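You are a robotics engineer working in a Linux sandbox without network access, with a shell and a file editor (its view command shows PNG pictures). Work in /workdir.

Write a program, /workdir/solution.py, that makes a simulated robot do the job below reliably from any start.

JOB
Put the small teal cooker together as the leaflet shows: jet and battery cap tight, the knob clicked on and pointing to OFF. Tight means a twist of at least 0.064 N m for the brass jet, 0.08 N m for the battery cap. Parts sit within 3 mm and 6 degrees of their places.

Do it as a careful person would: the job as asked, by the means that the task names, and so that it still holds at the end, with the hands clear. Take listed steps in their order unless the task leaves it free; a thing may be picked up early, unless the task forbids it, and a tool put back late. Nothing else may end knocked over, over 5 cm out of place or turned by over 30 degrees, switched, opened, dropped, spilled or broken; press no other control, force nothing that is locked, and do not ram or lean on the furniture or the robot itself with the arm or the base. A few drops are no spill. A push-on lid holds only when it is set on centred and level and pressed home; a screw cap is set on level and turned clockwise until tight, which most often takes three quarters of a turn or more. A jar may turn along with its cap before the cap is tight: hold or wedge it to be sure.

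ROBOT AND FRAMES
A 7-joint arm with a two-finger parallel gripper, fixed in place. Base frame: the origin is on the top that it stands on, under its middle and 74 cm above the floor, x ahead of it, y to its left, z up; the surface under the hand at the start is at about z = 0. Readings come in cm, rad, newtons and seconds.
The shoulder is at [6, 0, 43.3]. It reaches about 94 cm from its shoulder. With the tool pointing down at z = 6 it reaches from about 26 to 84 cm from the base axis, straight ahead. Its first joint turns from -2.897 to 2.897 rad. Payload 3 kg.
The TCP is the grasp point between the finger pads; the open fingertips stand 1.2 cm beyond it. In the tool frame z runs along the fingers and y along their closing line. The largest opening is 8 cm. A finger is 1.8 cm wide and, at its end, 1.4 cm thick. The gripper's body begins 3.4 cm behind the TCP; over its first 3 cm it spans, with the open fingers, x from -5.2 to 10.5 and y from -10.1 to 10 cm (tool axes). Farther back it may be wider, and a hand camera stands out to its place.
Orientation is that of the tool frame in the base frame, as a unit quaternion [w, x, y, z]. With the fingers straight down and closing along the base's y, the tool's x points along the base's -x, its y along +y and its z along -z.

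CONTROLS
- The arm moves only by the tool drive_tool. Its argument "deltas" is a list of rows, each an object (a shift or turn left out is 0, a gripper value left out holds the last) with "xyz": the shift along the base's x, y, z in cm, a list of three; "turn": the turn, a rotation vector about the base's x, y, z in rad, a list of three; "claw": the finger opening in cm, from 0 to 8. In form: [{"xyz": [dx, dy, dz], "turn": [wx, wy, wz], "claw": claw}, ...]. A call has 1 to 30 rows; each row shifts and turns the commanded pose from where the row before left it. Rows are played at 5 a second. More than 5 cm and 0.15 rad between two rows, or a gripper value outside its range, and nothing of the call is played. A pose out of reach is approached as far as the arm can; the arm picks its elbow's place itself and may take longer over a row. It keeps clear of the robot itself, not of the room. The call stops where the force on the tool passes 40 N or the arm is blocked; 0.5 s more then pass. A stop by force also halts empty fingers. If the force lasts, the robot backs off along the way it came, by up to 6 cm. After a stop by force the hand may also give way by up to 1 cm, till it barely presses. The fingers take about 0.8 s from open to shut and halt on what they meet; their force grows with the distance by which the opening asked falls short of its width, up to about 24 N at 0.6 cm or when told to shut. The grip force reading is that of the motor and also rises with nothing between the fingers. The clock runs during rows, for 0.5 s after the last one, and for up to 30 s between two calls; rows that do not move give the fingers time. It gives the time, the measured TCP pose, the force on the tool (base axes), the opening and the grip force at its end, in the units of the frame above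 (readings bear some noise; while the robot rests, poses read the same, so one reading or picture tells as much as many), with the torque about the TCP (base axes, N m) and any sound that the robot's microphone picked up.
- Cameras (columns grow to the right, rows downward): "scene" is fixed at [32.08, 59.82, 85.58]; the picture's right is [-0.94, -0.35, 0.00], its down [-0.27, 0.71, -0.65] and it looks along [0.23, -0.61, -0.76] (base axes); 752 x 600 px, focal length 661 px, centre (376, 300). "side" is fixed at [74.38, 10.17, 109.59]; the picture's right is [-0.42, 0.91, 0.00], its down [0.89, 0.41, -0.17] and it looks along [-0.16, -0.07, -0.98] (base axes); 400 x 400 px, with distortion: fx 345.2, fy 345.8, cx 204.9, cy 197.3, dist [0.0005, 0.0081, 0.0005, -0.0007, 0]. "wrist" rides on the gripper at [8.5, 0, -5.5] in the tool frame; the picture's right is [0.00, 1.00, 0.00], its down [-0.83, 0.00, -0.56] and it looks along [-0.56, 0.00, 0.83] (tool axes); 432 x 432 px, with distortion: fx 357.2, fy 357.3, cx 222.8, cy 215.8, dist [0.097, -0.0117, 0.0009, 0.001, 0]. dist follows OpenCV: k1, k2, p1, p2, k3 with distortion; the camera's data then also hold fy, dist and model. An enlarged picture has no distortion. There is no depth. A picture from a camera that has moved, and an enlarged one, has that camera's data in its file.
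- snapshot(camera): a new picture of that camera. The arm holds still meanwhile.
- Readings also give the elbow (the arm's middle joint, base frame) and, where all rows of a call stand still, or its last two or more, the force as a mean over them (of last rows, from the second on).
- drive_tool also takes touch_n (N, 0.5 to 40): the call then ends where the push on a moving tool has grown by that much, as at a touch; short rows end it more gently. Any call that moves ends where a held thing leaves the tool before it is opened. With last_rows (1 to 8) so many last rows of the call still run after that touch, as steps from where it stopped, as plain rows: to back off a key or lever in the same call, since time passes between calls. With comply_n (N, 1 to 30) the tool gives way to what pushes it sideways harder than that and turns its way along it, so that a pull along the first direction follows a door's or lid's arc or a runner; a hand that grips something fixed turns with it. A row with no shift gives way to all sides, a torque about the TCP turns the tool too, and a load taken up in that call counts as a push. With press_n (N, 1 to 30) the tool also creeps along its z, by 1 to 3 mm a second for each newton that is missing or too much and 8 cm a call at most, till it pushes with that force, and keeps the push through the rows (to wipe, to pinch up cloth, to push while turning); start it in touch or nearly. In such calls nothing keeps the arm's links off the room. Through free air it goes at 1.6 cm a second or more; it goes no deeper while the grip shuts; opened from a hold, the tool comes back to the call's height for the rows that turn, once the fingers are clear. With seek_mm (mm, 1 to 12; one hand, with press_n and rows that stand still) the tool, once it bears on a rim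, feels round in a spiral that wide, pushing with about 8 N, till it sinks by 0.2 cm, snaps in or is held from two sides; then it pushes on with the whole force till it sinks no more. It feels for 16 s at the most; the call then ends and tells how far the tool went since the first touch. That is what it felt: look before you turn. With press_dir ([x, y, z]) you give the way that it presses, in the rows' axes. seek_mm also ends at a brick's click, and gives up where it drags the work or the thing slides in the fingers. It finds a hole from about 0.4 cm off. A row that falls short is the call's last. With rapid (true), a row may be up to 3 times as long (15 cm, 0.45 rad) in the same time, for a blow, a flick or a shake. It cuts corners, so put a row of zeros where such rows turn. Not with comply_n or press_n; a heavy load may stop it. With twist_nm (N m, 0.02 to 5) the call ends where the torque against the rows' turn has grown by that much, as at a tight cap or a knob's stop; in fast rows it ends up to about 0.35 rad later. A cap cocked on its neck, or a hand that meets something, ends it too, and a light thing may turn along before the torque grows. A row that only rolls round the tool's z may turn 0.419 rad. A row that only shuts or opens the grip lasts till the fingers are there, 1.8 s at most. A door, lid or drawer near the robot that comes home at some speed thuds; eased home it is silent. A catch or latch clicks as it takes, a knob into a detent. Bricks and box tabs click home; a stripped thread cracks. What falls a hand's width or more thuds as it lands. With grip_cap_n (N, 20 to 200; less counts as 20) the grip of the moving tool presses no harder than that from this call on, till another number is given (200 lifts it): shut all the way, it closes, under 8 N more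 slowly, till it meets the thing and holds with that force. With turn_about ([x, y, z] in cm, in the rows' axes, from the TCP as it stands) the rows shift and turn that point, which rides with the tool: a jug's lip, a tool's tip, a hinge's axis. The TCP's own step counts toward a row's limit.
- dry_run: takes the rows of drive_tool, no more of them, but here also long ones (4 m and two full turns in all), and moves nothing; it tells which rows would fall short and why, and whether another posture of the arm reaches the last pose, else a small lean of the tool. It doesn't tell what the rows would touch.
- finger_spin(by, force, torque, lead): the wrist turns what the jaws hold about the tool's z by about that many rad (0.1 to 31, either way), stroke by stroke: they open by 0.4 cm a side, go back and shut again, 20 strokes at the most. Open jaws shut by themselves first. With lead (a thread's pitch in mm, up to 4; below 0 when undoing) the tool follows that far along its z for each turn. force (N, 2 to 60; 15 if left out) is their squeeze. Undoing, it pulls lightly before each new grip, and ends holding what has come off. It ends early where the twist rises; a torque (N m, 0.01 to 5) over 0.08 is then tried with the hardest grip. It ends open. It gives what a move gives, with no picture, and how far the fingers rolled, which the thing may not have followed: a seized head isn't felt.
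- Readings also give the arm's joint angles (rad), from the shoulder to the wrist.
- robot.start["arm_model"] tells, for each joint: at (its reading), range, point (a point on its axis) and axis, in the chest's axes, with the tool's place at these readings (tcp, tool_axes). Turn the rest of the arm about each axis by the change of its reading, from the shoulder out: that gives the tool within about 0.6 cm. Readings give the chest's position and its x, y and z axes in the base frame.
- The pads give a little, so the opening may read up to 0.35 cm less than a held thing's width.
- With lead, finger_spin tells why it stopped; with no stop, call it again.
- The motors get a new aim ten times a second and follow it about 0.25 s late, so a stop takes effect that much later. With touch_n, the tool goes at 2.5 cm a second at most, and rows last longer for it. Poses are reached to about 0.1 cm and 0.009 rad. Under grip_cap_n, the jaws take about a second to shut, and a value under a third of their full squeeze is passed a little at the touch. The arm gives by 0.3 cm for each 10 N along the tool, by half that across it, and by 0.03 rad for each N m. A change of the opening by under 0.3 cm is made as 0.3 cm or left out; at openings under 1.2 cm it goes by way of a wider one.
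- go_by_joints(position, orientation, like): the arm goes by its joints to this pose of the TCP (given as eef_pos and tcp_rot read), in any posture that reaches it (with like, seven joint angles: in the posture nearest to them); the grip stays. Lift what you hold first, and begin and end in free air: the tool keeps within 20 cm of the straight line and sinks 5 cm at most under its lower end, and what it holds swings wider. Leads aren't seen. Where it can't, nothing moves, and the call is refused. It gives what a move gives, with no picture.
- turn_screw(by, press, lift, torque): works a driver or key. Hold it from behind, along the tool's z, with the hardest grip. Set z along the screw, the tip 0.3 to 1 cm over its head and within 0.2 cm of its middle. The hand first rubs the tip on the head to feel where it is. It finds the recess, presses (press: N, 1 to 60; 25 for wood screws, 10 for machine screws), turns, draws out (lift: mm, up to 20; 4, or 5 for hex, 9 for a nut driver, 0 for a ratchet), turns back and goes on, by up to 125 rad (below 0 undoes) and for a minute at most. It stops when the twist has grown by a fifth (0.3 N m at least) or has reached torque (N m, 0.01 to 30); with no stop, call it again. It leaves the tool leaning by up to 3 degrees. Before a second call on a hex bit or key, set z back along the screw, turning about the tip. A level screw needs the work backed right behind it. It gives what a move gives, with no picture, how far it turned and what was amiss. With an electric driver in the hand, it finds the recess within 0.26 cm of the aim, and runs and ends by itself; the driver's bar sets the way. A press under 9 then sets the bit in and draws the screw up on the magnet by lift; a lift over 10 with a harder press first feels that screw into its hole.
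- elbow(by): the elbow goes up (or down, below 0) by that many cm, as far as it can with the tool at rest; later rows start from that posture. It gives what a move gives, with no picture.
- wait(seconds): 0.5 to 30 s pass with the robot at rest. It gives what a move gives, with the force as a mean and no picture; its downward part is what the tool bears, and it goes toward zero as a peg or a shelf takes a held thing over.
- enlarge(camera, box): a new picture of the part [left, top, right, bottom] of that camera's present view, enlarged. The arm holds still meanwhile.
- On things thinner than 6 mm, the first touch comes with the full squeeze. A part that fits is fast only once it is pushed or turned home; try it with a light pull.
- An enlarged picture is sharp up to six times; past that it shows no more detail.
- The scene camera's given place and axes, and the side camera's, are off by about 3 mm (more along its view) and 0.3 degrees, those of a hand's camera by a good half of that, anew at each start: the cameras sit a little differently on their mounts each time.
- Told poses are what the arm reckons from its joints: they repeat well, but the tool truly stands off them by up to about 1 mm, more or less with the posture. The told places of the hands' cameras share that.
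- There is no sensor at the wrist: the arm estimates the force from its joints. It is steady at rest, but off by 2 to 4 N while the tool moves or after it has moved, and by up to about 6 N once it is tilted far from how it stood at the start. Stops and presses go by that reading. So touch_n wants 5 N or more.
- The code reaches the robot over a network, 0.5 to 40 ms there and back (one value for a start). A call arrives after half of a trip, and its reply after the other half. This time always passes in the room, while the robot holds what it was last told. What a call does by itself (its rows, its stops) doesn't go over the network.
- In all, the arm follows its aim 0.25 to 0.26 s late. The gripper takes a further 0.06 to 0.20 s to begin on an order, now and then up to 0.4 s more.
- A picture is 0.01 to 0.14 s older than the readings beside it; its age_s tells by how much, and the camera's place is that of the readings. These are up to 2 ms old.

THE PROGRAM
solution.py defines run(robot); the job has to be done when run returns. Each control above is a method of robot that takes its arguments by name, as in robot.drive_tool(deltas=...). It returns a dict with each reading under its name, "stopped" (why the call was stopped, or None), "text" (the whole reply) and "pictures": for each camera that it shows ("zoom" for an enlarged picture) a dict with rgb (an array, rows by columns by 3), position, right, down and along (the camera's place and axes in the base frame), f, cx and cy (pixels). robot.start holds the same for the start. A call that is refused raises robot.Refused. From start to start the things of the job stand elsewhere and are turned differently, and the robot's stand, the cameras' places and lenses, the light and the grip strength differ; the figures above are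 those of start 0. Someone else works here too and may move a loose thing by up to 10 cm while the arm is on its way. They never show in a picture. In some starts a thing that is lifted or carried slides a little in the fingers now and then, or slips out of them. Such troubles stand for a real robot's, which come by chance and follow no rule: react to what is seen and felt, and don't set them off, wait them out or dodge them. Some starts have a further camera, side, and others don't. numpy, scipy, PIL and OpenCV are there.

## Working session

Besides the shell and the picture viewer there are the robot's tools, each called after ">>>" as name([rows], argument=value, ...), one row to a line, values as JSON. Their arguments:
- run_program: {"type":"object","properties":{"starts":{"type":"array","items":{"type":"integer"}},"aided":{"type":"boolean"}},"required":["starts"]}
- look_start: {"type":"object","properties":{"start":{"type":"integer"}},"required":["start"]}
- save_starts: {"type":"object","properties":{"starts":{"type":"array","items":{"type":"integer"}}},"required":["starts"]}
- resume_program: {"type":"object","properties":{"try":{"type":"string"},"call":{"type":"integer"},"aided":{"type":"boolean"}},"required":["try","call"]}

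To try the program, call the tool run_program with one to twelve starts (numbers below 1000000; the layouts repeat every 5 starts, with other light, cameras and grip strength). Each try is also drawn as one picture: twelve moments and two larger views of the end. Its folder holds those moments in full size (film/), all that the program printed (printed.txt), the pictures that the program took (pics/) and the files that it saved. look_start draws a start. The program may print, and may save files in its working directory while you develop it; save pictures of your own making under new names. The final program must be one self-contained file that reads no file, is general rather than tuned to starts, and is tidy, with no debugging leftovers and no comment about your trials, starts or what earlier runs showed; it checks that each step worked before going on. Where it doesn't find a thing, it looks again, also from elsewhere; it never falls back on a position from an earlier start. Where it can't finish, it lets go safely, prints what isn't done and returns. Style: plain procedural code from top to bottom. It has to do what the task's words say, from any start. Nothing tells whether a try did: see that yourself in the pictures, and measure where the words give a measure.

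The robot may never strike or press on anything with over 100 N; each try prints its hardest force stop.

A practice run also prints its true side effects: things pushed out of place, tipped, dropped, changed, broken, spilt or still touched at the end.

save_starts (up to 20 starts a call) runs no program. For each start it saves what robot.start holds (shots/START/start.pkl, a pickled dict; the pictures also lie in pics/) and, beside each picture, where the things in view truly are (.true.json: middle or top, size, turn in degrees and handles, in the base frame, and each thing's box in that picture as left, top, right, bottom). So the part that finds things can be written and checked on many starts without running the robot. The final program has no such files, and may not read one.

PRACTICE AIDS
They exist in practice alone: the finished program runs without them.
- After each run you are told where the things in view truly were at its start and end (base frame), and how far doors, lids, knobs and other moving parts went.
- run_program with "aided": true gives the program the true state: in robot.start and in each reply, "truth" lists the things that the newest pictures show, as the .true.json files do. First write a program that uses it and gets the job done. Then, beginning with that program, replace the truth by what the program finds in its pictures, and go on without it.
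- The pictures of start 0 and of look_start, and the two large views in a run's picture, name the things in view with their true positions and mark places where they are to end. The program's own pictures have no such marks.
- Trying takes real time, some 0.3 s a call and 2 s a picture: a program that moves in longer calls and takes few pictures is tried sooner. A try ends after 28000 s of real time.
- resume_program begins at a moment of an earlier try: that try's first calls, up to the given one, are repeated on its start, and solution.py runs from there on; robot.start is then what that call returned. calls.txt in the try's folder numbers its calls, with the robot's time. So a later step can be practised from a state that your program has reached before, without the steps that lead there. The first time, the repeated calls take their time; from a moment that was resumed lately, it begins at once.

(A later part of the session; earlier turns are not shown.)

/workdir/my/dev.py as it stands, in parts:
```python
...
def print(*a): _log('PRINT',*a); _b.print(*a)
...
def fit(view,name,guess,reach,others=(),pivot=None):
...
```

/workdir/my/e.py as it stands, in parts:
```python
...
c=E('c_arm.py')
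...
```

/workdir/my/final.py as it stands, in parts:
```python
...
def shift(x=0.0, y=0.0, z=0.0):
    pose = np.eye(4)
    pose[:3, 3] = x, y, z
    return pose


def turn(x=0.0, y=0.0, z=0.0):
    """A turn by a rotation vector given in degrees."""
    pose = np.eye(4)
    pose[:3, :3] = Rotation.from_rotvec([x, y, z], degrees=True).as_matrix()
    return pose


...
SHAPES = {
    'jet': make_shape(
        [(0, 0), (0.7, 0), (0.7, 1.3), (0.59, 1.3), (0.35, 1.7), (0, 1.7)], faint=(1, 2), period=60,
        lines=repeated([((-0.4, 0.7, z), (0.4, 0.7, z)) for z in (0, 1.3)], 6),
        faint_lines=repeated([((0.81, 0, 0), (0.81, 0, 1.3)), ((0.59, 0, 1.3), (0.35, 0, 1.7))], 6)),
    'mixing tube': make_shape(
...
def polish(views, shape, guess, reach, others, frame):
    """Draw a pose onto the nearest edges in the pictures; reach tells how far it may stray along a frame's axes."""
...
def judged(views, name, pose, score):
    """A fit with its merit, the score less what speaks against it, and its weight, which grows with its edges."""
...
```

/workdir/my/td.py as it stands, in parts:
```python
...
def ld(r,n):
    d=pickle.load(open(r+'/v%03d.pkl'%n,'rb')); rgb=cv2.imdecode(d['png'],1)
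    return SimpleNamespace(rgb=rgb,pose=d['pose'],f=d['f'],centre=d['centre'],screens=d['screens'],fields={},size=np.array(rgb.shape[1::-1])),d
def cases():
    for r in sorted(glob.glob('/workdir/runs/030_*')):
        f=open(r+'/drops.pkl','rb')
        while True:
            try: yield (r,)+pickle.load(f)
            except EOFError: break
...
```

View /workdir/runs/032_start4/film.png

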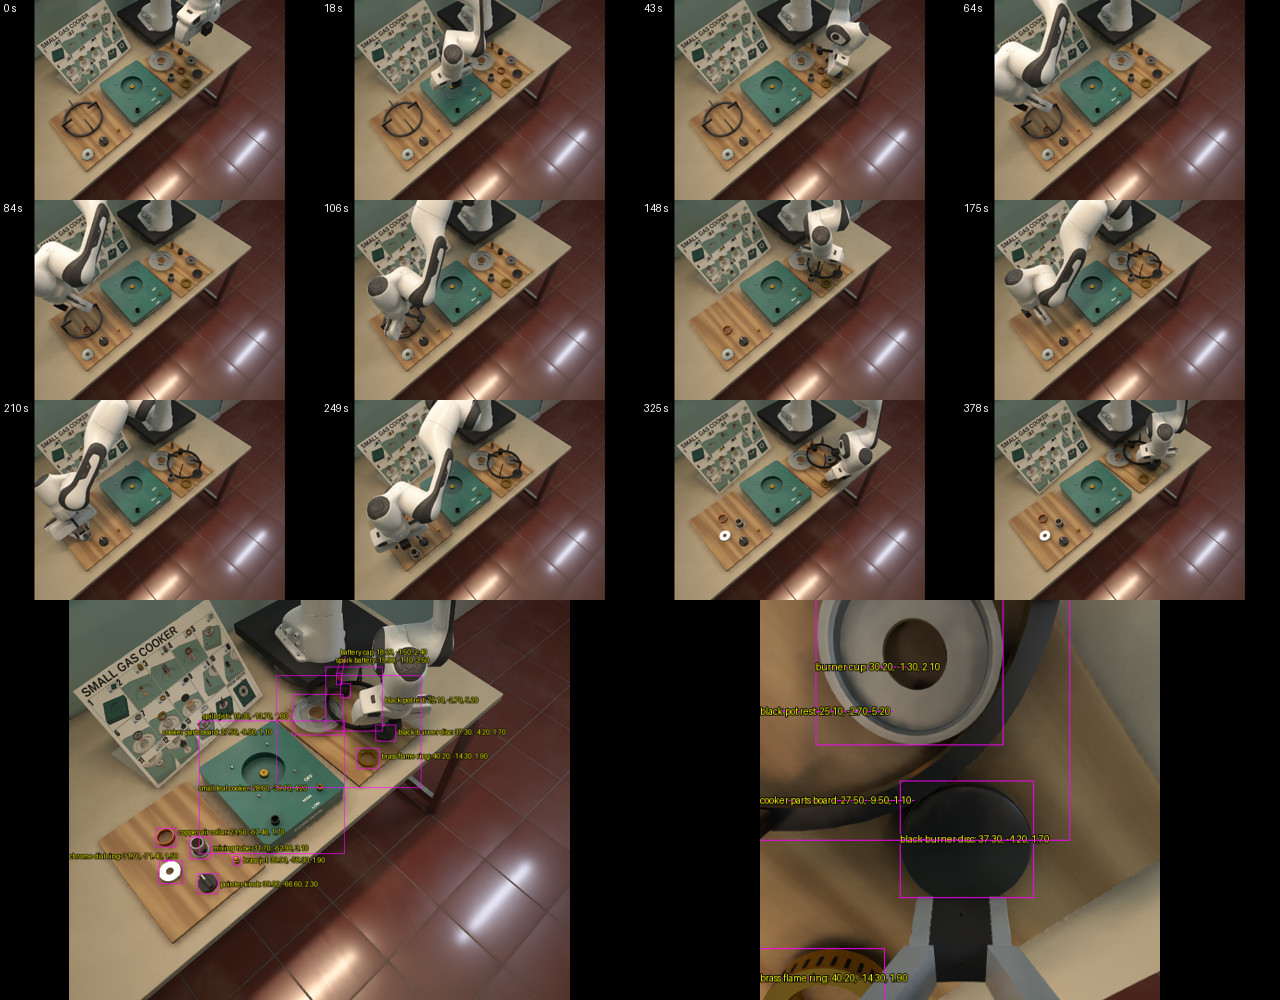

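```bash
cd /workdir && awk '$1>=206 && $1<=246' runs/032_start3/log.txt | grep -E " \. |spill dish|FIT" | cut -c1-150; awk '$1>=109 && $1<=113' runs/032_start4/log.txt | cut -c1-150
```

```text
206 328 . drive_tool 7  [19.74 13.30 8.07] F [4.2 -3.6 0.1] op 2.53 J [0.64 0.52 -0.06 2.67 0.46 0.87 -0.07]  
207 328 FIT v67 reach_for |battery| s 0.48 [15.18 12.47 1.00] yaw -0.0 tilt 0.0 d [0.09 -0.08 0.00] t 0.1 TRUE err [0.08 0.07 0.00] tilt 0 yaw 134.0
208 330 . drive_tool 6 touch [17.68 12.91 6.10] F [0.7 -3.1 0.7] op 2.53 J [0.64 0.59 -0.02 2.69 0.51 0.79 -0.10]  
209 332 . drive_tool 9 touch [15.15 12.52 4.05] F [1.9 -4.4 1.0] op 2.53 J [0.62 0.67 0.04 2.71 0.58 0.69 -0.14]  
210 332 FIT v68 reach_for |battery| s 0.34 [15.24 12.43 1.00] yaw -0.0 tilt 0.0 d [0.05 -0.05 0.00] t 0.1 TRUE err [0.14 0.03 0.00] tilt 0 yaw 134.0
211 333 . drive_tool 2  [15.15 12.52 4.05] F [2.1 -4.4 1.2] op 1.31 J [0.62 0.67 0.04 2.71 0.58 0.69 -0.14]  
212 334 . drive_tool 3  [15.14 12.52 5.51] F [1.3 -2.7 -0.8] op 1.31 J [0.63 0.61 0.03 2.74 0.56 0.72 -0.12]  
213 336 . drive_tool 3  [16.97 12.79 5.74] F [-2.1 -3.0 0.7] op 1.31 J [0.65 0.60 -0.02 2.70 0.54 0.77 -0.12]  
214 337 . drive_tool 4  [19.81 13.35 7.99] F [0.4 -6.1 1.0] op 1.31 J [0.65 0.53 -0.07 2.67 0.46 0.87 -0.07]  
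216 344 . drive_tool 30  [27.43 16.74 9.45] F [2.5 -3.5 1.5] op 1.31 J [0.23 0.54 0.36 2.50 -0.25 0.96 -2.76]  
217 345 . drive_tool 3  [27.85 16.92 8.09] F [1.4 -3.5 0.6] op 1.31 J [0.21 0.59 0.38 2.47 -0.33 0.95 -2.92]  
218 346 . drive_tool 2  [27.85 16.91 8.18] F [1.8 -3.9 0.1] op 8.0 J [0.21 0.59 0.38 2.47 -0.33 0.95 -2.92]  
219 348 . drive_tool 4  [27.87 16.91 14.19] F [1.8 -2.9 -0.5] op 8.0 J [0.15 0.39 0.47 2.54 -0.23 1.06 -2.98]  
221 354 . drive_tool 29  [28.63 17.34 21.73] F [2.2 -3.2 0.3] op 8.0 J [0.41 0.02 0.24 2.68 -0.01 1.04 0.01]  
222 354 fit v69 -identify |spill dish| s 0.61 [26.85 6.03 1.00] yaw -0.0 tilt 0.0 d [0.07 -0.04 -0.00] t 0.1 TRUE err [-0.05 0.13 -0.00] tilt 0 yaw 13
222 354 fit v69 -identify |spill dish| s 0.12 [24.25 5.38 1.00] yaw -0.0 tilt 0.0 d [-0.02 -0.03 0.00] t 0.1 TRUE err [-2.65 -0.52 0.00] tilt 0 yaw 13
222 354 fit v69 -identify |spill dish| s 0.13 [29.21 6.00 1.00] yaw -0.0 tilt 0.0 d [-0.33 -0.42 0.00] t 0.2 TRUE err [2.31 0.10 0.00] tilt 0 yaw 134.
229 393 . drive_tool 13  [26.16 20.35 10.07] F [2.3 -1.1 0.7] op 8.0 J [0.67 0.38 0.23 2.69 -0.97 0.71 -0.04]  
232 399 . drive_tool 23  [30.61 14.63 10.03] F [2.1 -1.6 0.9] op 8.0 J [-0.04 0.39 0.38 2.73 0.65 0.53 0.26]  
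234 412 . drive_tool 2  [30.61 14.64 10.04] F [2.8 -1.9 1.0] op 2.58 J [-0.04 0.39 0.38 2.73 0.65 0.53 0.26]  
236 419 . drive_tool 30  [30.19 17.72 7.89] F [0.6 -2.8 1.7] op 2.58 J [-0.24 0.59 0.62 2.63 -0.57 0.57 -2.06]  
237 421 . drive_tool 8  [30.40 18.67 7.63] F [2.6 -2.0 0.5] op 2.58 J [-0.29 0.66 0.70 2.57 -0.81 0.69 -2.66]  
238 421 FIT v77 reach_for |battery| s 0.32 [25.01 14.69 1.50] yaw -42.5 tilt 89.2 d [-0.01 0.01 -0.48] t 0.2 TRUE err [-2.19 -1.81 0.70] tilt 90 yaw -
239 423 . drive_tool 6 touch [29.00 17.75 5.54] F [1.8 -1.5 0.6] op 2.58 J [-0.23 0.70 0.62 2.59 -0.88 0.63 -2.61]  
240 426 . drive_tool 9 touch [27.92 17.08 2.67] F [3.2 -1.0 3.4] op 2.6 J [-0.17 0.78 0.52 2.57 -0.98 0.56 -2.54]  
241 426 FIT v78 reach_for |battery| s 0.30 [24.96 14.69 1.50] yaw -42.5 tilt 89.2 d [-0.00 0.03 -0.04] t 0.1 TRUE err [-2.24 -1.81 0.70] tilt 90 yaw -
242 426 . drive_tool 1 touch [27.92 17.07 2.66] F [5.6 -0.3 4.9] op 2.6 J [-0.17 0.78 0.52 2.57 -0.98 0.56 -2.55]  
243 426 FIT v79 reach_for |battery| s 0.29 [24.98 14.69 1.50] yaw -42.5 tilt 89.2 d [0.00 -0.01 0.01] t 0.1 TRUE err [-2.22 -1.81 0.70] tilt 90 yaw -5
244 428 . drive_tool 2  [27.80 17.02 2.63] F [4.4 -2.4 7.8] op 1.31 J [-0.17 0.78 0.52 2.57 -0.98 0.57 -2.55]  
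245 429 . drive_tool 4  [27.50 16.92 7.14] F [2.1 -2.4 0.1] op 1.31 J [-0.28 0.64 0.66 2.66 -0.85 0.62 -2.63]  
246 429 FIT v80 measure_grip |battery| s 0.45 [24.90 14.85 6.30] yaw -55.3 tilt 90.5 d [-0.27 -0.03 0.34] t 0.2 TRUE err [-1.90 -1.55 1.10] tilt 90 ya
109 186 FIT v42 reach_for |dial ring| s 0.61 [39.98 -75.30 0.99] yaw 0.0 tilt 0.0 d [-0.02 -0.03 -0.00] t 0.1 TRUE err [-0.02 -0.00 -0.01] tilt 0 yaw 
110 187 . drive_tool 2  [40.02 -75.27 2.62] F [1.1 0.6 2.7] op 5.11 J [-0.99 1.51 -0.28 0.83 0.00 0.40 -2.52]  
111 189 . drive_tool 4  [39.98 -75.25 7.13] F [1.3 -1.2 0.1] op 5.11 J [-0.95 1.35 -0.30 1.02 0.05 0.37 -2.57]  
113 192 . drive_tool 15  [33.48 -70.23 8.96] F [-0.3 1.5 1.1] op 5.11 J [-0.46 1.58 -0.91 1.09 -0.37 0.92 -1.12]  STOP stopped in row 15: the arm was 
113 192 FAIL dial ring a move was stopped: stopped in row 15: the arm was blocked; the commanded pose is now the measured one [32.9, -70.8, 8.1] tilt 
113 192 > put_down
```

```bash
cd /workdir && cat > my/t3.py <<'E'
from td import *
C=[c for c in cases() if c[1]=='air collar']; T=[]
for r,name,n,z,truth in C:
    t=truth[name]
    if t['tilt'] not in (0,180): continue
    V=[ld(r,n+k)[0] for k in (1,2)]; m=np.array(t['centre']); out=[]
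    for A in (np.eye(4),turn(x=180)):
        g=shift(*m)@A@shift(z=-.7); g=fit(V[1],name,g,[.2,.2,.1,1,1,1])[0]; p,s=polish(V,SHAPES[name],g,np.array([1,1,1,15,15,15.]),(),g); j=judged(V,name,p,s); out+=[j.merit,j.weight]
    print(r[-1],t['tilt'],np.round(out,2))
    if t['tilt']==180 or len(T)<1: T.append(V[1].rgb)
cv2.imwrite('m.png',np.hstack(T)[...,::-1])
E
cd my && python3 t3.py
```

```text
1 0 [0.65 8.66 0.61 7.5 ]
2 0 [0.53 6.51 0.49 5.46]
3 180 [0.62 8.27 0.45 5.05]
4 0 [0.67 9.   0.62 7.54]
6 0 [0.66 8.74 0.62 7.52]
```

View /workdir/my/m.png

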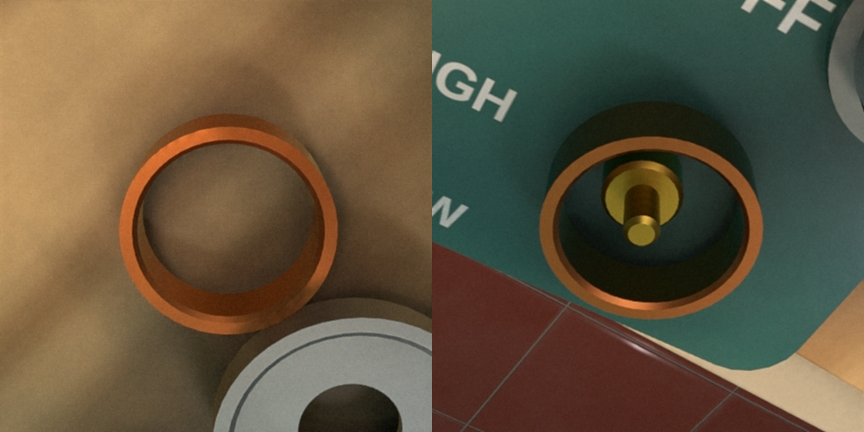

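```bash
cd /workdir; wc -l src/*.py; ls runs | tail -5
```

```text
  105 src/a_head.py
  145 src/b_shapes.py
  231 src/c_arm.py
  168 src/d_vision.py
  382 src/e_look.py
  417 src/f_steps.py
 1448 total
031_start3
031_start4
031_start5
032_start3
032_start4
```

```bash
cd /workdir; cat src/a_head.py src/b_shapes.py
```

```text
"""Put the small gas cooker together in the order of its leaflet.

Lengths are in cm. A pose is a 4 x 4 matrix in the base frame. The frame of a part lies in the middle of its
underside. The cooker's frame lies on the table under the burner, with y towards the cooker's back.
"""
from types import SimpleNamespace

import cv2
import numpy as np
from scipy.ndimage import maximum_filter
from scipy.optimize import least_squares
from scipy.spatial.transform import Rotation


class Setback(Exception):
    """A move or a look did not turn out as planned; the step may be tried anew."""


class NoWay(Setback):
    """None of the poses that would do can be reached without meeting something."""


# ---------------------------------------------------------------------------------------------- poses

def shift(x=0.0, y=0.0, z=0.0):
    pose = np.eye(4)
    pose[:3, 3] = x, y, z
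    return pose


def turn(x=0.0, y=0.0, z=0.0):
    """A turn by a rotation vector given in degrees."""
    pose = np.eye(4)
    pose[:3, :3] = Rotation.from_rotvec([x, y, z], degrees=True).as_matrix()
    return pose


def offsets(steps):
    """Poses for rows of three shifts and a rotation vector in degrees."""
    steps = np.atleast_2d(steps)
    poses = np.tile(np.eye(4), (len(steps), 1, 1))
    poses[:, :3, :3] = Rotation.from_rotvec(steps[:, 3:], degrees=True).as_matrix()
    poses[:, :3, 3] = steps[:, :3]
    return poses


def place_of(pose):
    return pose[:3, 3]


def heading(pose):
    return np.degrees(np.arctan2(pose[1, 0], pose[0, 0]))


def tilt(pose):
    return np.degrees(np.arccos(np.clip(pose[..., 2, 2], -1, 1)))


def level(pose):
    return shift(*place_of(pose)) @ turn(z=heading(pose))


def is_upright(pose):
    return tilt(pose) < 6


def lies_on_side(pose):
    return abs(tilt(pose) - 90) < 50


def rotation_between(first, second):
    return Rotation.from_matrix(second[:3, :3] @ first[:3, :3].T).as_rotvec()


def apart(first, second):
    """The distance between two poses as seen from above."""
    return np.linalg.norm(first[:2, 3] - second[:2, 3])


def is_near(first, second, distance, angle):
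    """Whether two poses differ by less than a distance and an angle in degrees."""
    return (np.linalg.norm(place_of(first - second)) < distance
            and np.degrees(np.linalg.norm(rotation_between(first, second))) < angle)


def moved(pose, points):
    return points @ np.swapaxes(pose[..., :3, :3], -1, -2) + pose[..., None, :3, 3]


def tool_axes(yaw, lean=0.0):
    """Fingers down, the camera's side towards yaw, the fingertips swung to that side by lean."""
    return turn(z=yaw) @ turn(x=180) @ turn(y=lean)


def lattice(*axes):
    return np.stack(np.meshgrid(*axes, indexing='ij'), -1).reshape(-1, len(axes))


def box_distance(pose, low, high, points):
    """The distance of points from a box, below 0 inside it."""
    local = moved(np.linalg.inv(pose), points)
    beyond = np.maximum(np.array(low) - local, local - np.array(high))
    return np.linalg.norm(np.maximum(beyond, 0), axis=-1) + np.minimum(beyond.max(-1), 0)


# ---------------------------------------------------------------------------------------------- shapes

BOARD, DECK = 1.0, 6.2
BURNER, VALVE, IGNITER = (0.0, 0.0), (7.0, -13.8), (-7.0, -13.8)


def outline(corners):
    """The sides of a closed polygon."""
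    return list(zip(corners, corners[1:] + corners[:1]))


def ring_points(radius, z, count):
    angles = np.arange(count) * 2 * np.pi / count
    return np.column_stack([radius * np.cos(angles), radius * np.sin(angles), np.full(count, z)])


def circle(x, y, radius, z):
    return outline(list(ring_points(radius, z, 10) + [x, y, 0]))


def rectangle(x0, x1, half_width, z):
    return outline([(x0, -half_width, z), (x1, -half_width, z), (x1, half_width, z), (x0, half_width, z)])


def repeated(lines, count):
    """Lines repeated evenly round the z axis."""
    return [moved(turn(z=360 * k / count), np.array(line, float)) for k in range(count) for line in lines]


def make_shape(profile, faint=(), lines=(), faint_lines=(), boxes=(), period=0):
    """A thing turned from a profile of (radius, height) corners, with straight edges and boxes added.

    Each corner gives a round edge, and each outer wall gives points for its silhouette. Faint corners, given by
    their numbers, the walls under them and faint lines count only where the thing lies on its side. It looks the
    same again after a turn by period degrees; 0 stands for any turn.
    """
    edges = []
    for number, ((radius, z), (next_radius, next_z)) in enumerate(outline(profile)):
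        if radius > 0:
            points = ring_points(radius, z, int(24 + 16 * min(radius, 4)))
            edges += [(point, np.cross([0, 0, 1], point), 'round', number in faint) for point in points]
        if next_z > z + 0.9 and abs(next_radius - radius) < 0.1:
            edges += [(point, (0, 0, 1), 'wall', number + 1 in faint) for height in np.arange(z + 0.15, next_z - 0.1, 0.15)
                      for point in ring_points(radius, height, 40)]
    for number, (start, end) in enumerate(np.array([*lines, *faint_lines], float)):
        along = np.linspace(0.12, 0.88, int(3 + 4 * min(np.linalg.norm(end - start), 3)))
        edges += [(start + share * (end - start), end - start, 'straight', number >= len(lines)) for share in along]
    points, tangents, kinds, is_faint = map(np.array, zip(*edges))
    section = np.zeros((500, 600), np.uint8)
    cv2.fillPoly(section, [np.round(np.array(profile) * 50).astype(np.int32)], 1)
    return SimpleNamespace(points=points, tangents=tangents / np.linalg.norm(tangents, axis=1, keepdims=True),
                           is_straight=kinds == 'straight', is_wall=kinds == 'wall', is_faint=is_faint,
                           boxes=boxes, period=period,
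                           section=cv2.erode(section, np.ones((3, 3), np.uint8)),
                           bore=np.min(profile, 0)[0], radius=np.max(profile, 0)[0], shoulder=np.max(profile, 0)[1],
                           height=points[:, 2].max())


SHAPES = {
    'jet': make_shape(
        [(0, 0), (0.7, 0), (0.7, 1.3), (0.59, 1.3), (0.35, 1.7), (0, 1.7)], faint=(1, 2), period=60,
        lines=repeated([((-0.4, 0.7, z), (0.4, 0.7, z)) for z in (0, 1.3)], 6),
        faint_lines=repeated([((0.81, 0, 0), (0.81, 0, 1.3)), ((0.59, 0, 1.3), (0.35, 0, 1.7))], 6)),
    'mixing tube': make_shape(
        [(1.28, 0), (2.15, 0), (2.15, 0.39), (1.7, 0.39), (1.7, 4.04), (1.55, 4.2), (1.28, 4.2)], period=90,
        lines=repeated([((1.62, y, 0.94), (1.62, y, 2.46)) for y in (-0.56, 0.56)], 4)),
    'air collar': make_shape([(1.78, 0), (2.12, 0), (2.12, 1.4), (1.87, 1.4), (1.78, 1.29)]),
    'spill dish': make_shape(
        [(2.45, 0), (5.5, 0), (5.5, 0.68), (7.3, 0.68), (7.3, 1.6), (7.05, 1.6), (7.05, 0.95), (5.27, 0.95),
         (5.27, 0.3), (2.72, 0.3), (2.72, 1.6), (2.44, 1.6)], faint=(6, 8, 9)),
    'burner cup': make_shape(
        [(1.8, 0), (2.17, 0), (2.17, 1.02), (2.9, 1.02), (2.9, 2.08), (2.6, 2.08), (2.48, 1.96), (2.48, 1.33),
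         (1.09, 1.33), (1.09, 1.02), (1.8, 1.02)], faint=(9,)),
    'flame ring': make_shape([(1.9, 0), (2.4, 0), (2.4, 0.6), (2.9, 0.6), (2.9, 1.7), (2.0, 1.7), (1.9, 1.58)]),
    'burner disc': make_shape([(0, 0), (1.8, 0), (1.8, 0.6), (2.79, 0.6), (2.79, 1.18), (0, 1.45)]),
    'battery': make_shape(
        [(0, 0), (0.7, 0), (0.7, 1.2), (0.7, 3.36), (0.7, 4.8), (0.65, 4.86), (0.26, 4.86), (0.26, 5.0), (0, 5.0)],
        faint=(1, 2, 6)),
    'battery cap': make_shape(
        [(1.11, 0), (1.45, 0), (1.46, 2.62), (1.42, 2.74), (0, 2.8), (0, 2.4), (1.11, 2.4)], faint=(2,)),
    'dial ring': make_shape([(0.88, 0), (2.6, 0), (2.6, 0.7), (2.45, 0.87), (0.88, 0.87)]),
    'knob': make_shape(
        [(0, 0), (2.1, 0), (2.1, 1.25), (0, 1.25)], period=360, boxes=[((-2, -0.6, 1.2), (2, 0.6, 2.6))],
        lines=rectangle(0.3, 1.79, 0.14, 2.71) + [((-1.9, y, 1.25), (1.9, y, 1.25)) for y in (-0.65, 0.65)]),
    'pot rest': make_shape(
        [(8.5, 0), (9.4, 0), (9.4, 1.0), (8.5, 1.0)], period=90, lines=repeated(rectangle(4.2, 9.4, 0.28, 6.6), 4),
        boxes=np.sort(repeated([((4.2, -0.25, 5.6), (9.4, 0.25, 6.5)), ((8.5, -0.25, 1), (9.4, 0.25, 6.5))], 4), 1)),
    'boss': make_shape(
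        [(0, 0), (8, 0), (8, 2.2), (5.59, 2.2), (5.59, 0.01), (1.18, 0.01), (1.18, 0.86), (1.05, 1.0), (0.3, 1.0),
         (0.3, 1.57), (0.2, 1.7), (0, 1.7)], faint=(1, 2)),
    'stem': make_shape([(0, 0), (0.8, 0), (0.8, 0.8), (0.7, 0.9), (0.34, 0.9), (0.34, 1.98), (0.25, 2.1), (0, 2.1)]),
    'battery tube': make_shape([(0.79, 0), (1.05, 0), (1.05, 1.6), (0.86, 1.6), (0.79, 1.48)], faint=(0,)),
    'cooker': make_shape(
        [(5.59, 4), (8, 4), (8, DECK), (5.59, DECK)], faint=(0, 1, 2), period=360,
        boxes=[((-12.4, -17.4, 0), (12.4, 11.4, 3.9)), ((-12.4, -17.4, 0), (12.4, -6, 6.1)),
               ((-12.4, 6, 0), (12.4, 11.4, 6.1)), ((-12.4, -6, 0), (-6, 6, 6.1)), ((6, -6, 0), (12.4, 6, 6.1))],
        lines=outline([(-12.5, -17.5, DECK), (12.5, -17.5, DECK), (12.5, 11.5, DECK), (-12.5, 11.5, DECK)]) * 3
        + circle(*VALVE, 0.75, 7.05) + circle(*IGNITER, 1.06, 7.8)),
}

TOP_FACES = {
    'jet': (0.47, 1.5, 'golden'), 'mixing tube': (1.45, 4.2, 'light'), 'air collar': (2.0, 1.4, 'golden'),
    'spill dish': (6.0, 0.95, 'light'), 'burner cup': (1.8, 1.35, 'light'), 'flame ring': (2.45, 1.7, 'golden'),
    'burner disc': (1.5, 1.3, 'dark'), 'battery': (0.45, 4.9, 'grey'), 'battery cap': (0.8, 2.7, 'dark'),
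    'dial ring': (1.7, 0.9, 'grey'), 'knob': (1.7, 1.28, 'dark'), 'pot rest': (8.95, 1.0, 'dark'),
}
BATTERY_BAND = (0.3, 4.1, 'golden')

FEATURES = {'boss': shift(*BURNER, 4.0), 'stem': shift(*VALVE, DECK), 'battery tube': shift(*IGNITER, DECK)}


PLAY = 1.2


def make_part(site, guide, entry, seat, width, tips, release=None, end=None, offset=0.0, has_flats=False, pitch=0.0,
              torque=0.0, leans=(0, 15, 28, 40)):
    """How a part is held and where it goes.

    guide is the thing that it is centred on. Its underside meets that thing at the height entry, may be let go
    below release, comes to rest at seat, and lies at end once it is screwed or pressed home. The jaws hold it
    over width, offset from its middle, with the fingertips at one of the heights tips above its underside.
    """
    return SimpleNamespace(site=site, guide=guide, entry=entry, seat=seat, release=release or seat + 0.3,
                           end=end or seat, width=width, tips=tips, offset=offset, has_flats=has_flats, pitch=pitch,
                           torque=torque, leans=leans)


PARTS = {
    'jet': make_part(BURNER, 'boss', 5.7, 5.4, 1.45, (0.22, 0.68), release=5.55, end=5.0, has_flats=True, pitch=1.0,
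                     torque=0.1),
    'mixing tube': make_part(BURNER, 'boss', 5.0, 4.0, 3.4, (2.0, 2.8), leans=(0, 15, 28)),
    'air collar': make_part(BURNER, 'mixing tube', 8.2, 4.38, 4.22, (0.2, 0.65), leans=(0, 15, 28, 35)),
    'spill dish': make_part(BURNER, 'mixing tube', 6.2, 5.5, 5.45, (0.5,)),
    'burner cup': make_part(BURNER, 'mixing tube', 8.2, 7.2, 5.75, (0.5,)),
    'flame ring': make_part(BURNER, 'burner cup', 9.3, 8.7, 5.77, (0.72,)),
    'burner disc': make_part(BURNER, 'flame ring', 10.4, 9.8, 5.5, (0.68,)),
    'battery': make_part(IGNITER, 'battery tube', 7.8, 4.0, 1.35, (1.6, 2.3, 3.2), release=6.9,
                         leans=(-45, -30, 0, 28, 52, 60, 66)),
    'battery cap': make_part(IGNITER, 'battery tube', 7.8, 7.17, 2.83, (0.8, 1.5), end=6.6, pitch=2.0, torque=0.13),
    'dial ring': make_part(VALVE, 'stem', 7.1, 6.2, 5.13, (0.12,), leans=(0, 15, 28, 40, 48)),
    'knob': make_part(VALVE, 'stem', 8.3, 7.3, 4.2, (0.2,), end=7.2, leans=(0, 15, 28, 40, 48)),
    'pot rest': make_part(BURNER, 'spill dish', 6.8, 6.2, 0.6, (5.1,), offset=5.2, has_flats=True),
}
```

```bash
cd /workdir; cat src/c_arm.py
```

```text
# ---------------------------------------------------------------------------------------------- the arm

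def forward(arm, joints):
    """The tool's poses for rows of joint angles, with a point on each joint's axis and its direction."""
    chain = np.tile(np.eye(4), (len(joints), 1, 1))
    points, axes = [], []
    for point, axis, angles in zip(arm.points, arm.axes, np.degrees(joints - arm.at).T):
        points.append(moved(chain, point[None])[:, 0])
        axes.append(chain[:, :3, :3] @ axis)
        chain = chain @ shift(*point) @ offsets(np.outer(angles, np.r_[0, 0, 0, axis])) @ shift(*-point)
    return chain @ arm.tool, np.stack(points, 1), np.stack(axes, 1)


def solve(arm, poses):
    """Joint angles with the elbow up for tool poses, and how far they stay from their ends (-1: out of reach)."""
    poses = np.asarray(poses)
    wrists = poses[:, :3, 3] - 20 * poses[:, :3, 2] - arm.points[0]
    joints = np.tile([0, 0.3, 0, 2.0, 0, 1.0, 0], (len(poses), 1))
    joints[:, 0] = np.arctan2(wrists[:, 1], wrists[:, 0])
    middle = (arm.low[6] + arm.high[6]) / 2
    roll = joints[:, 0] - np.arctan2(-poses[:, 0, 1], poses[:, 1, 1])
    joints[:, 6] = (roll - middle + np.pi) % (2 * np.pi) + middle - np.pi
    for _ in range(40):
        reached, points, axes = forward(arm, joints)
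        turns = Rotation.from_matrix(poses[:, :3, :3] @ np.swapaxes(reached[:, :3, :3], 1, 2)).as_rotvec()
        errors = np.hstack([(poses - reached)[:, :3, 3] / 30, turns])
        slopes = np.concatenate([np.cross(axes, reached[:, None, :3, 3] - points) / 30, axes], 2)
        slopes[:, 2] = 0
        steps = (slopes @ np.linalg.solve(np.swapaxes(slopes, 1, 2) @ slopes + 1e-4 * np.eye(6), errors[..., None]))[..., 0]
        joints = np.clip(joints + steps / np.maximum(1, np.abs(steps).max(1, keepdims=True) / 0.4), arm.low, arm.high)
    margins = np.minimum(joints - arm.low, arm.high - joints).min(1)
    return joints, np.where(np.linalg.norm(errors, axis=1) < 0.003, margins, -1)


def strain(arm, poses):
    """A cost for poses near the joints' ends or with the wrist stretched straight; infinite out of reach."""
    joints, margins = solve(arm, poses)
    cost = 5 * np.maximum(0, 0.3 - margins) + 5 * np.maximum(0, 0.35 - joints[:, 5]) + 0.1 * np.abs(joints[:, 4])
    return np.where(margins > 0.05, cost + 0.08 * np.abs(joints[:, 6]), np.inf)


BODY_BALLS = np.vstack([
    lattice([-1.4, 0, 1.4], np.arange(-6, 7), [-4.2], [0.8]), lattice([-0.8, 0.8], np.linspace(-9.4, 9.4, 20), [-4.3], [0.8]),
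    lattice([-1.5, 1.5], np.arange(-6, 7, 2), [-6.2], [1.7]), lattice([0], [-8.2, 8.2], [-6.2], [2.1]),
    lattice([0], np.linspace(-7.2, 7.2, 7), [-8.2], [3.2]), lattice([-4.4, -3], [-1, 1], [-5.2, -7, -8.5], [1]),
    lattice([0], [0], [-14, -19, -24], [5.5]), [(8.8, 0, -7, 2.3), (5, 0, -8.5, 1.2)]])


def hand_balls(job, opening):
    """Balls (x, y, z, radius) in the tool's frame that fill the hand's body, its fingers and what they hold."""
    sides = np.array([-1, 1])
    balls = [BODY_BALLS, lattice([0], sides * (opening / 2 + 0.7), [0.4, -0.8], [0.9]),
             lattice([0], sides * (opening / 2 + 1.4), [-2.4], [1.3])]
    if job.held:
        shape = SHAPES[job.held]
        rims = np.vstack([ring_points(shape.radius, z, 24) for z in (0, shape.shoulder)])
        balls.append(np.pad(moved(job.grip, rims), ((0, 0), (0, 1))))
    return np.vstack(balls)


def shape_distance(shape, pose, points):
    """The distance of points from a thing, taken as a plain ring with its boxes."""
    local = moved(np.linalg.inv(pose), points)
    radii = np.hypot(local[..., 0], local[..., 1])
    outside = np.maximum(radii - shape.radius, shape.bore - radii)
    above = np.maximum(local[..., 2] - shape.shoulder, -local[..., 2])
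    ring = np.hypot(outside.clip(min=0), above.clip(min=0)) + np.maximum(outside, above).clip(max=0)
    return np.min([ring, *(box_distance(np.eye(4), *box, local) for box in shape.boxes)], 0)


def clearance(job, tools, opening, work=()):
    """For each tool pose, the least distance between the hand and the known things.

    The fingers and what they hold may come near the things that are named as the work.
    """
    balls = hand_balls(job, opening)
    centres = moved(np.asarray(tools), balls[:, :3])
    gaps = {name: shape_distance(SHAPES[name], pose, centres) for name, pose in job.things.items()
            if name not in (job.held, 'cooker', 'boss')}
    gaps.update({name: box_distance(*box, centres) for name, box in job.boxes.items()})
    gaps['column'] = np.maximum(np.linalg.norm((centres - job.arm.points[0])[..., :2], axis=-1) - 10.5, 10 - centres[..., 2])
    for name in set(work) & set(gaps):
        gaps[name][..., len(BODY_BALLS):] = np.inf
    return (np.min(list(gaps.values()), 0) - balls[:, 3]).min(-1)


def take_in(job, reply, aim=None):
    """Note a reply's readings. Raises a Setback where the held part has left the fingers.

    Rows count from the commanded pose, job.aim, which the arm meets with a small random error.
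    """
    w, x, y, z = reply['tcp_rot']
    job.tool = shift(*reply['eef_pos'])
    job.tool[:3, :3] = Rotation.from_quat([x, y, z, w]).as_matrix()
    job.joints, job.opening = np.array(reply['joint angles']), reply['opening']
    job.push = reply['contact_force'][2]
    is_kept = aim is not None and not reply['stopped'] and is_near(aim, job.tool, 0.15, 1)
    job.aim = line(aim, job.tool, [0.25])[0] if is_kept else job.tool
    if job.held:
        name = job.held
        job.things[name] = job.tool @ job.grip
        if 'left the tool' in str(reply['stopped']) or job.opening < 0.6 * PARTS[name].width:
            job.held = None
            lose(job, name)
            raise Setback(f'the {name} slipped out of the fingers')
    return reply


def lose(job, name):
    """Forget a thing's pose, but keep it as the place to search first."""
    if name in job.things:
        job.last_seen[name] = job.things.pop(name)


def rows_along(start, path):
    return [{'xyz': (place_of(after) - place_of(before)).tolist(), 'turn': rotation_between(before, after).tolist()}
            for before, after in zip([start, *path], path)]


def follow(job, path, **options):
    """Drive the tool through a list of poses. Returns why it was stopped, or None."""
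    for first in range(0, len(path), 30):
        poses = path[first:first + 30]
        stopped = take_in(job, job.robot.drive_tool(deltas=rows_along(job.aim, poses), **options), poses[-1])['stopped']
        if stopped:
            return stopped
    return None


def line(start, goal, shares):
    """Poses at these shares of the straight way between two poses."""
    poses = offsets(np.outer(shares, np.r_[0, 0, 0, np.degrees(rotation_between(start, goal))])) @ start
    poses[:, :3, 3] = place_of(start) + np.outer(shares, place_of(goal) - place_of(start))
    return poses


def paced(job, path):
    """Those poses of a finely divided path that make rows with a gentle start and stop, slower with a load."""
    shifts = np.linalg.norm(np.diff(path[:, :3, 3], axis=0), axis=1)
    turns = Rotation.from_matrix(path[1:, :3, :3] @ np.swapaxes(path[:-1, :3, :3], 1, 2)).magnitude()
    effort = np.r_[0, np.cumsum(np.maximum(shifts / (2.5 if job.held else 4.0), turns / 0.12) + 1e-9)]
    speeds = np.minimum(np.arange(int(effort[-1]) + 3), np.arange(int(effort[-1]) + 3)[::-1])
    marks = np.cumsum(np.minimum(0.35 + 0.35 * speeds, 1))
    return path[np.minimum(np.searchsorted(effort, marks / marks[-1] * effort[-1]), len(path) - 1)]


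def arrive(job, path):
    stopped = follow(job, path)
    if stopped:
        raise Setback(f'a move was stopped: {stopped}')
    if not is_near(job.tool, path[-1], 0.4, 2):
        raise Setback('the arm fell short of a pose')


def go_straight(job, goal):
    arrive(job, paced(job, line(job.tool, goal, np.linspace(0, 1, 300))))


def feel_towards(job, goal, step):
    """Move slowly in a straight line. Returns True where the tool met something on the way."""
    count = int(np.linalg.norm(place_of(goal - job.tool)) / step) + 1
    return bool(follow(job, line(job.tool, goal, np.arange(1, count + 1) / count), touch_n=9))


def way_to(job, goal):
    """A path to a pose, raised where and as far as it takes to pass over the known things.

    It follows the joints, but takes a held part along the straight line where the arm can.
    """
    shares = np.linspace(0, 1, 900)
    path = forward(job.arm, job.joints + np.outer(shares, solve(job.arm, [goal])[0][0] - job.joints))[0]
    path = path @ line(np.linalg.inv(path[0]) @ job.tool, np.linalg.inv(path[-1]) @ goal, shares)
    if job.held:
        straight = path.copy()
        straight[:, :3, 3] = line(job.tool, goal, shares)[:, :3, 3]
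        if solve(job.arm, straight[45::90])[1].min() > 0.12 and clearance(job, shift(z=25) @ straight[::45], 8).min() > 2:
            path = straight
    at_ends = clearance(job, path[[0, -1]], job.opening).min() - 0.2
    gone = np.r_[0, np.cumsum(np.linalg.norm(np.diff(path[:, :3, 3], axis=0), axis=1))]
    blocked = gone[::12][clearance(job, path[::12], job.opening) < min(1.5, at_ends)]
    beyond = np.maximum(blocked.min(initial=999) - gone, gone - blocked.max(initial=-999))
    best = (min(0.3, at_ends), None)
    for height in (0, 10, 12, 14, 16, 19, 23, 28, 34, 40):
        floor = np.maximum(path[:, 2, 3], height - (beyond - 3).clip(min=0))
        rise = line(path[0], shift(z=floor[0] - path[0, 2, 3]) @ path[0], shares)
        sink = line(shift(z=floor[-1] - goal[2, 3]) @ goal, goal, shares)
        raised = np.concatenate([rise, path, sink])
        raised[len(shares):-len(shares), 2, 3] = floor
        gap = clearance(job, raised[::12], job.opening).min()
        if gap >= min(1.5, at_ends):
            return paced(job, raised)
        if gap > best[0] + 0.05:
            best = (gap, paced(job, raised))
    return best[1]


def is_allowed(job, path):
    """Whether the robot finds a path within its reach and clear of itself."""
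    chosen = np.unique(np.linspace(len(path) - 1, 0, 26).astype(int))
    return 'would fall short' not in job.robot.dry_run(deltas=rows_along(job.aim, [path[k] for k in chosen]))


def restore_posture(job):
    """Bring the arm back to its elbow-up posture, with the tool at rest, where it has strayed far from it."""
    joints, margins = solve(job.arm, [job.tool])
    if margins[0] > 0.05 and np.abs(joints[0] - job.joints).max() > 0.6:
        swing = forward(job.arm, np.linspace(job.joints, joints[0], 20))[0]
        if clearance(job, swing, job.opening).min() > 2:
            x, y, z, w = Rotation.from_matrix(job.tool[:3, :3]).as_quat().tolist()
            try:
                take_in(job, job.robot.go_by_joints(position=place_of(job.tool).tolist(), orientation=[w, x, y, z],
                                                    like=joints[0].tolist()))
            except job.robot.Refused:
                pass


def travel_to_best(job, choices, costs):
    """Go to the first pose of the cheapest choice whose poses can all be reached. Returns that choice's number."""
    restore_posture(job)
    for number in np.argsort(costs)[:30]:
        path = way_to(job, choices[number][0]) if np.isfinite(costs[number]) else None
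        if path is not None and is_allowed(job, [*path[::-1][::len(path) // 20 + 1][::-1], *choices[number][1:]]):
            arrive(job, path)
            return number
    raise NoWay('there is no clear way to the pose that is needed')


def set_jaws(job, opening):
    take_in(job, job.robot.drive_tool(deltas=[{'claw': float(min(opening, 8))}, {}]), job.aim)
```

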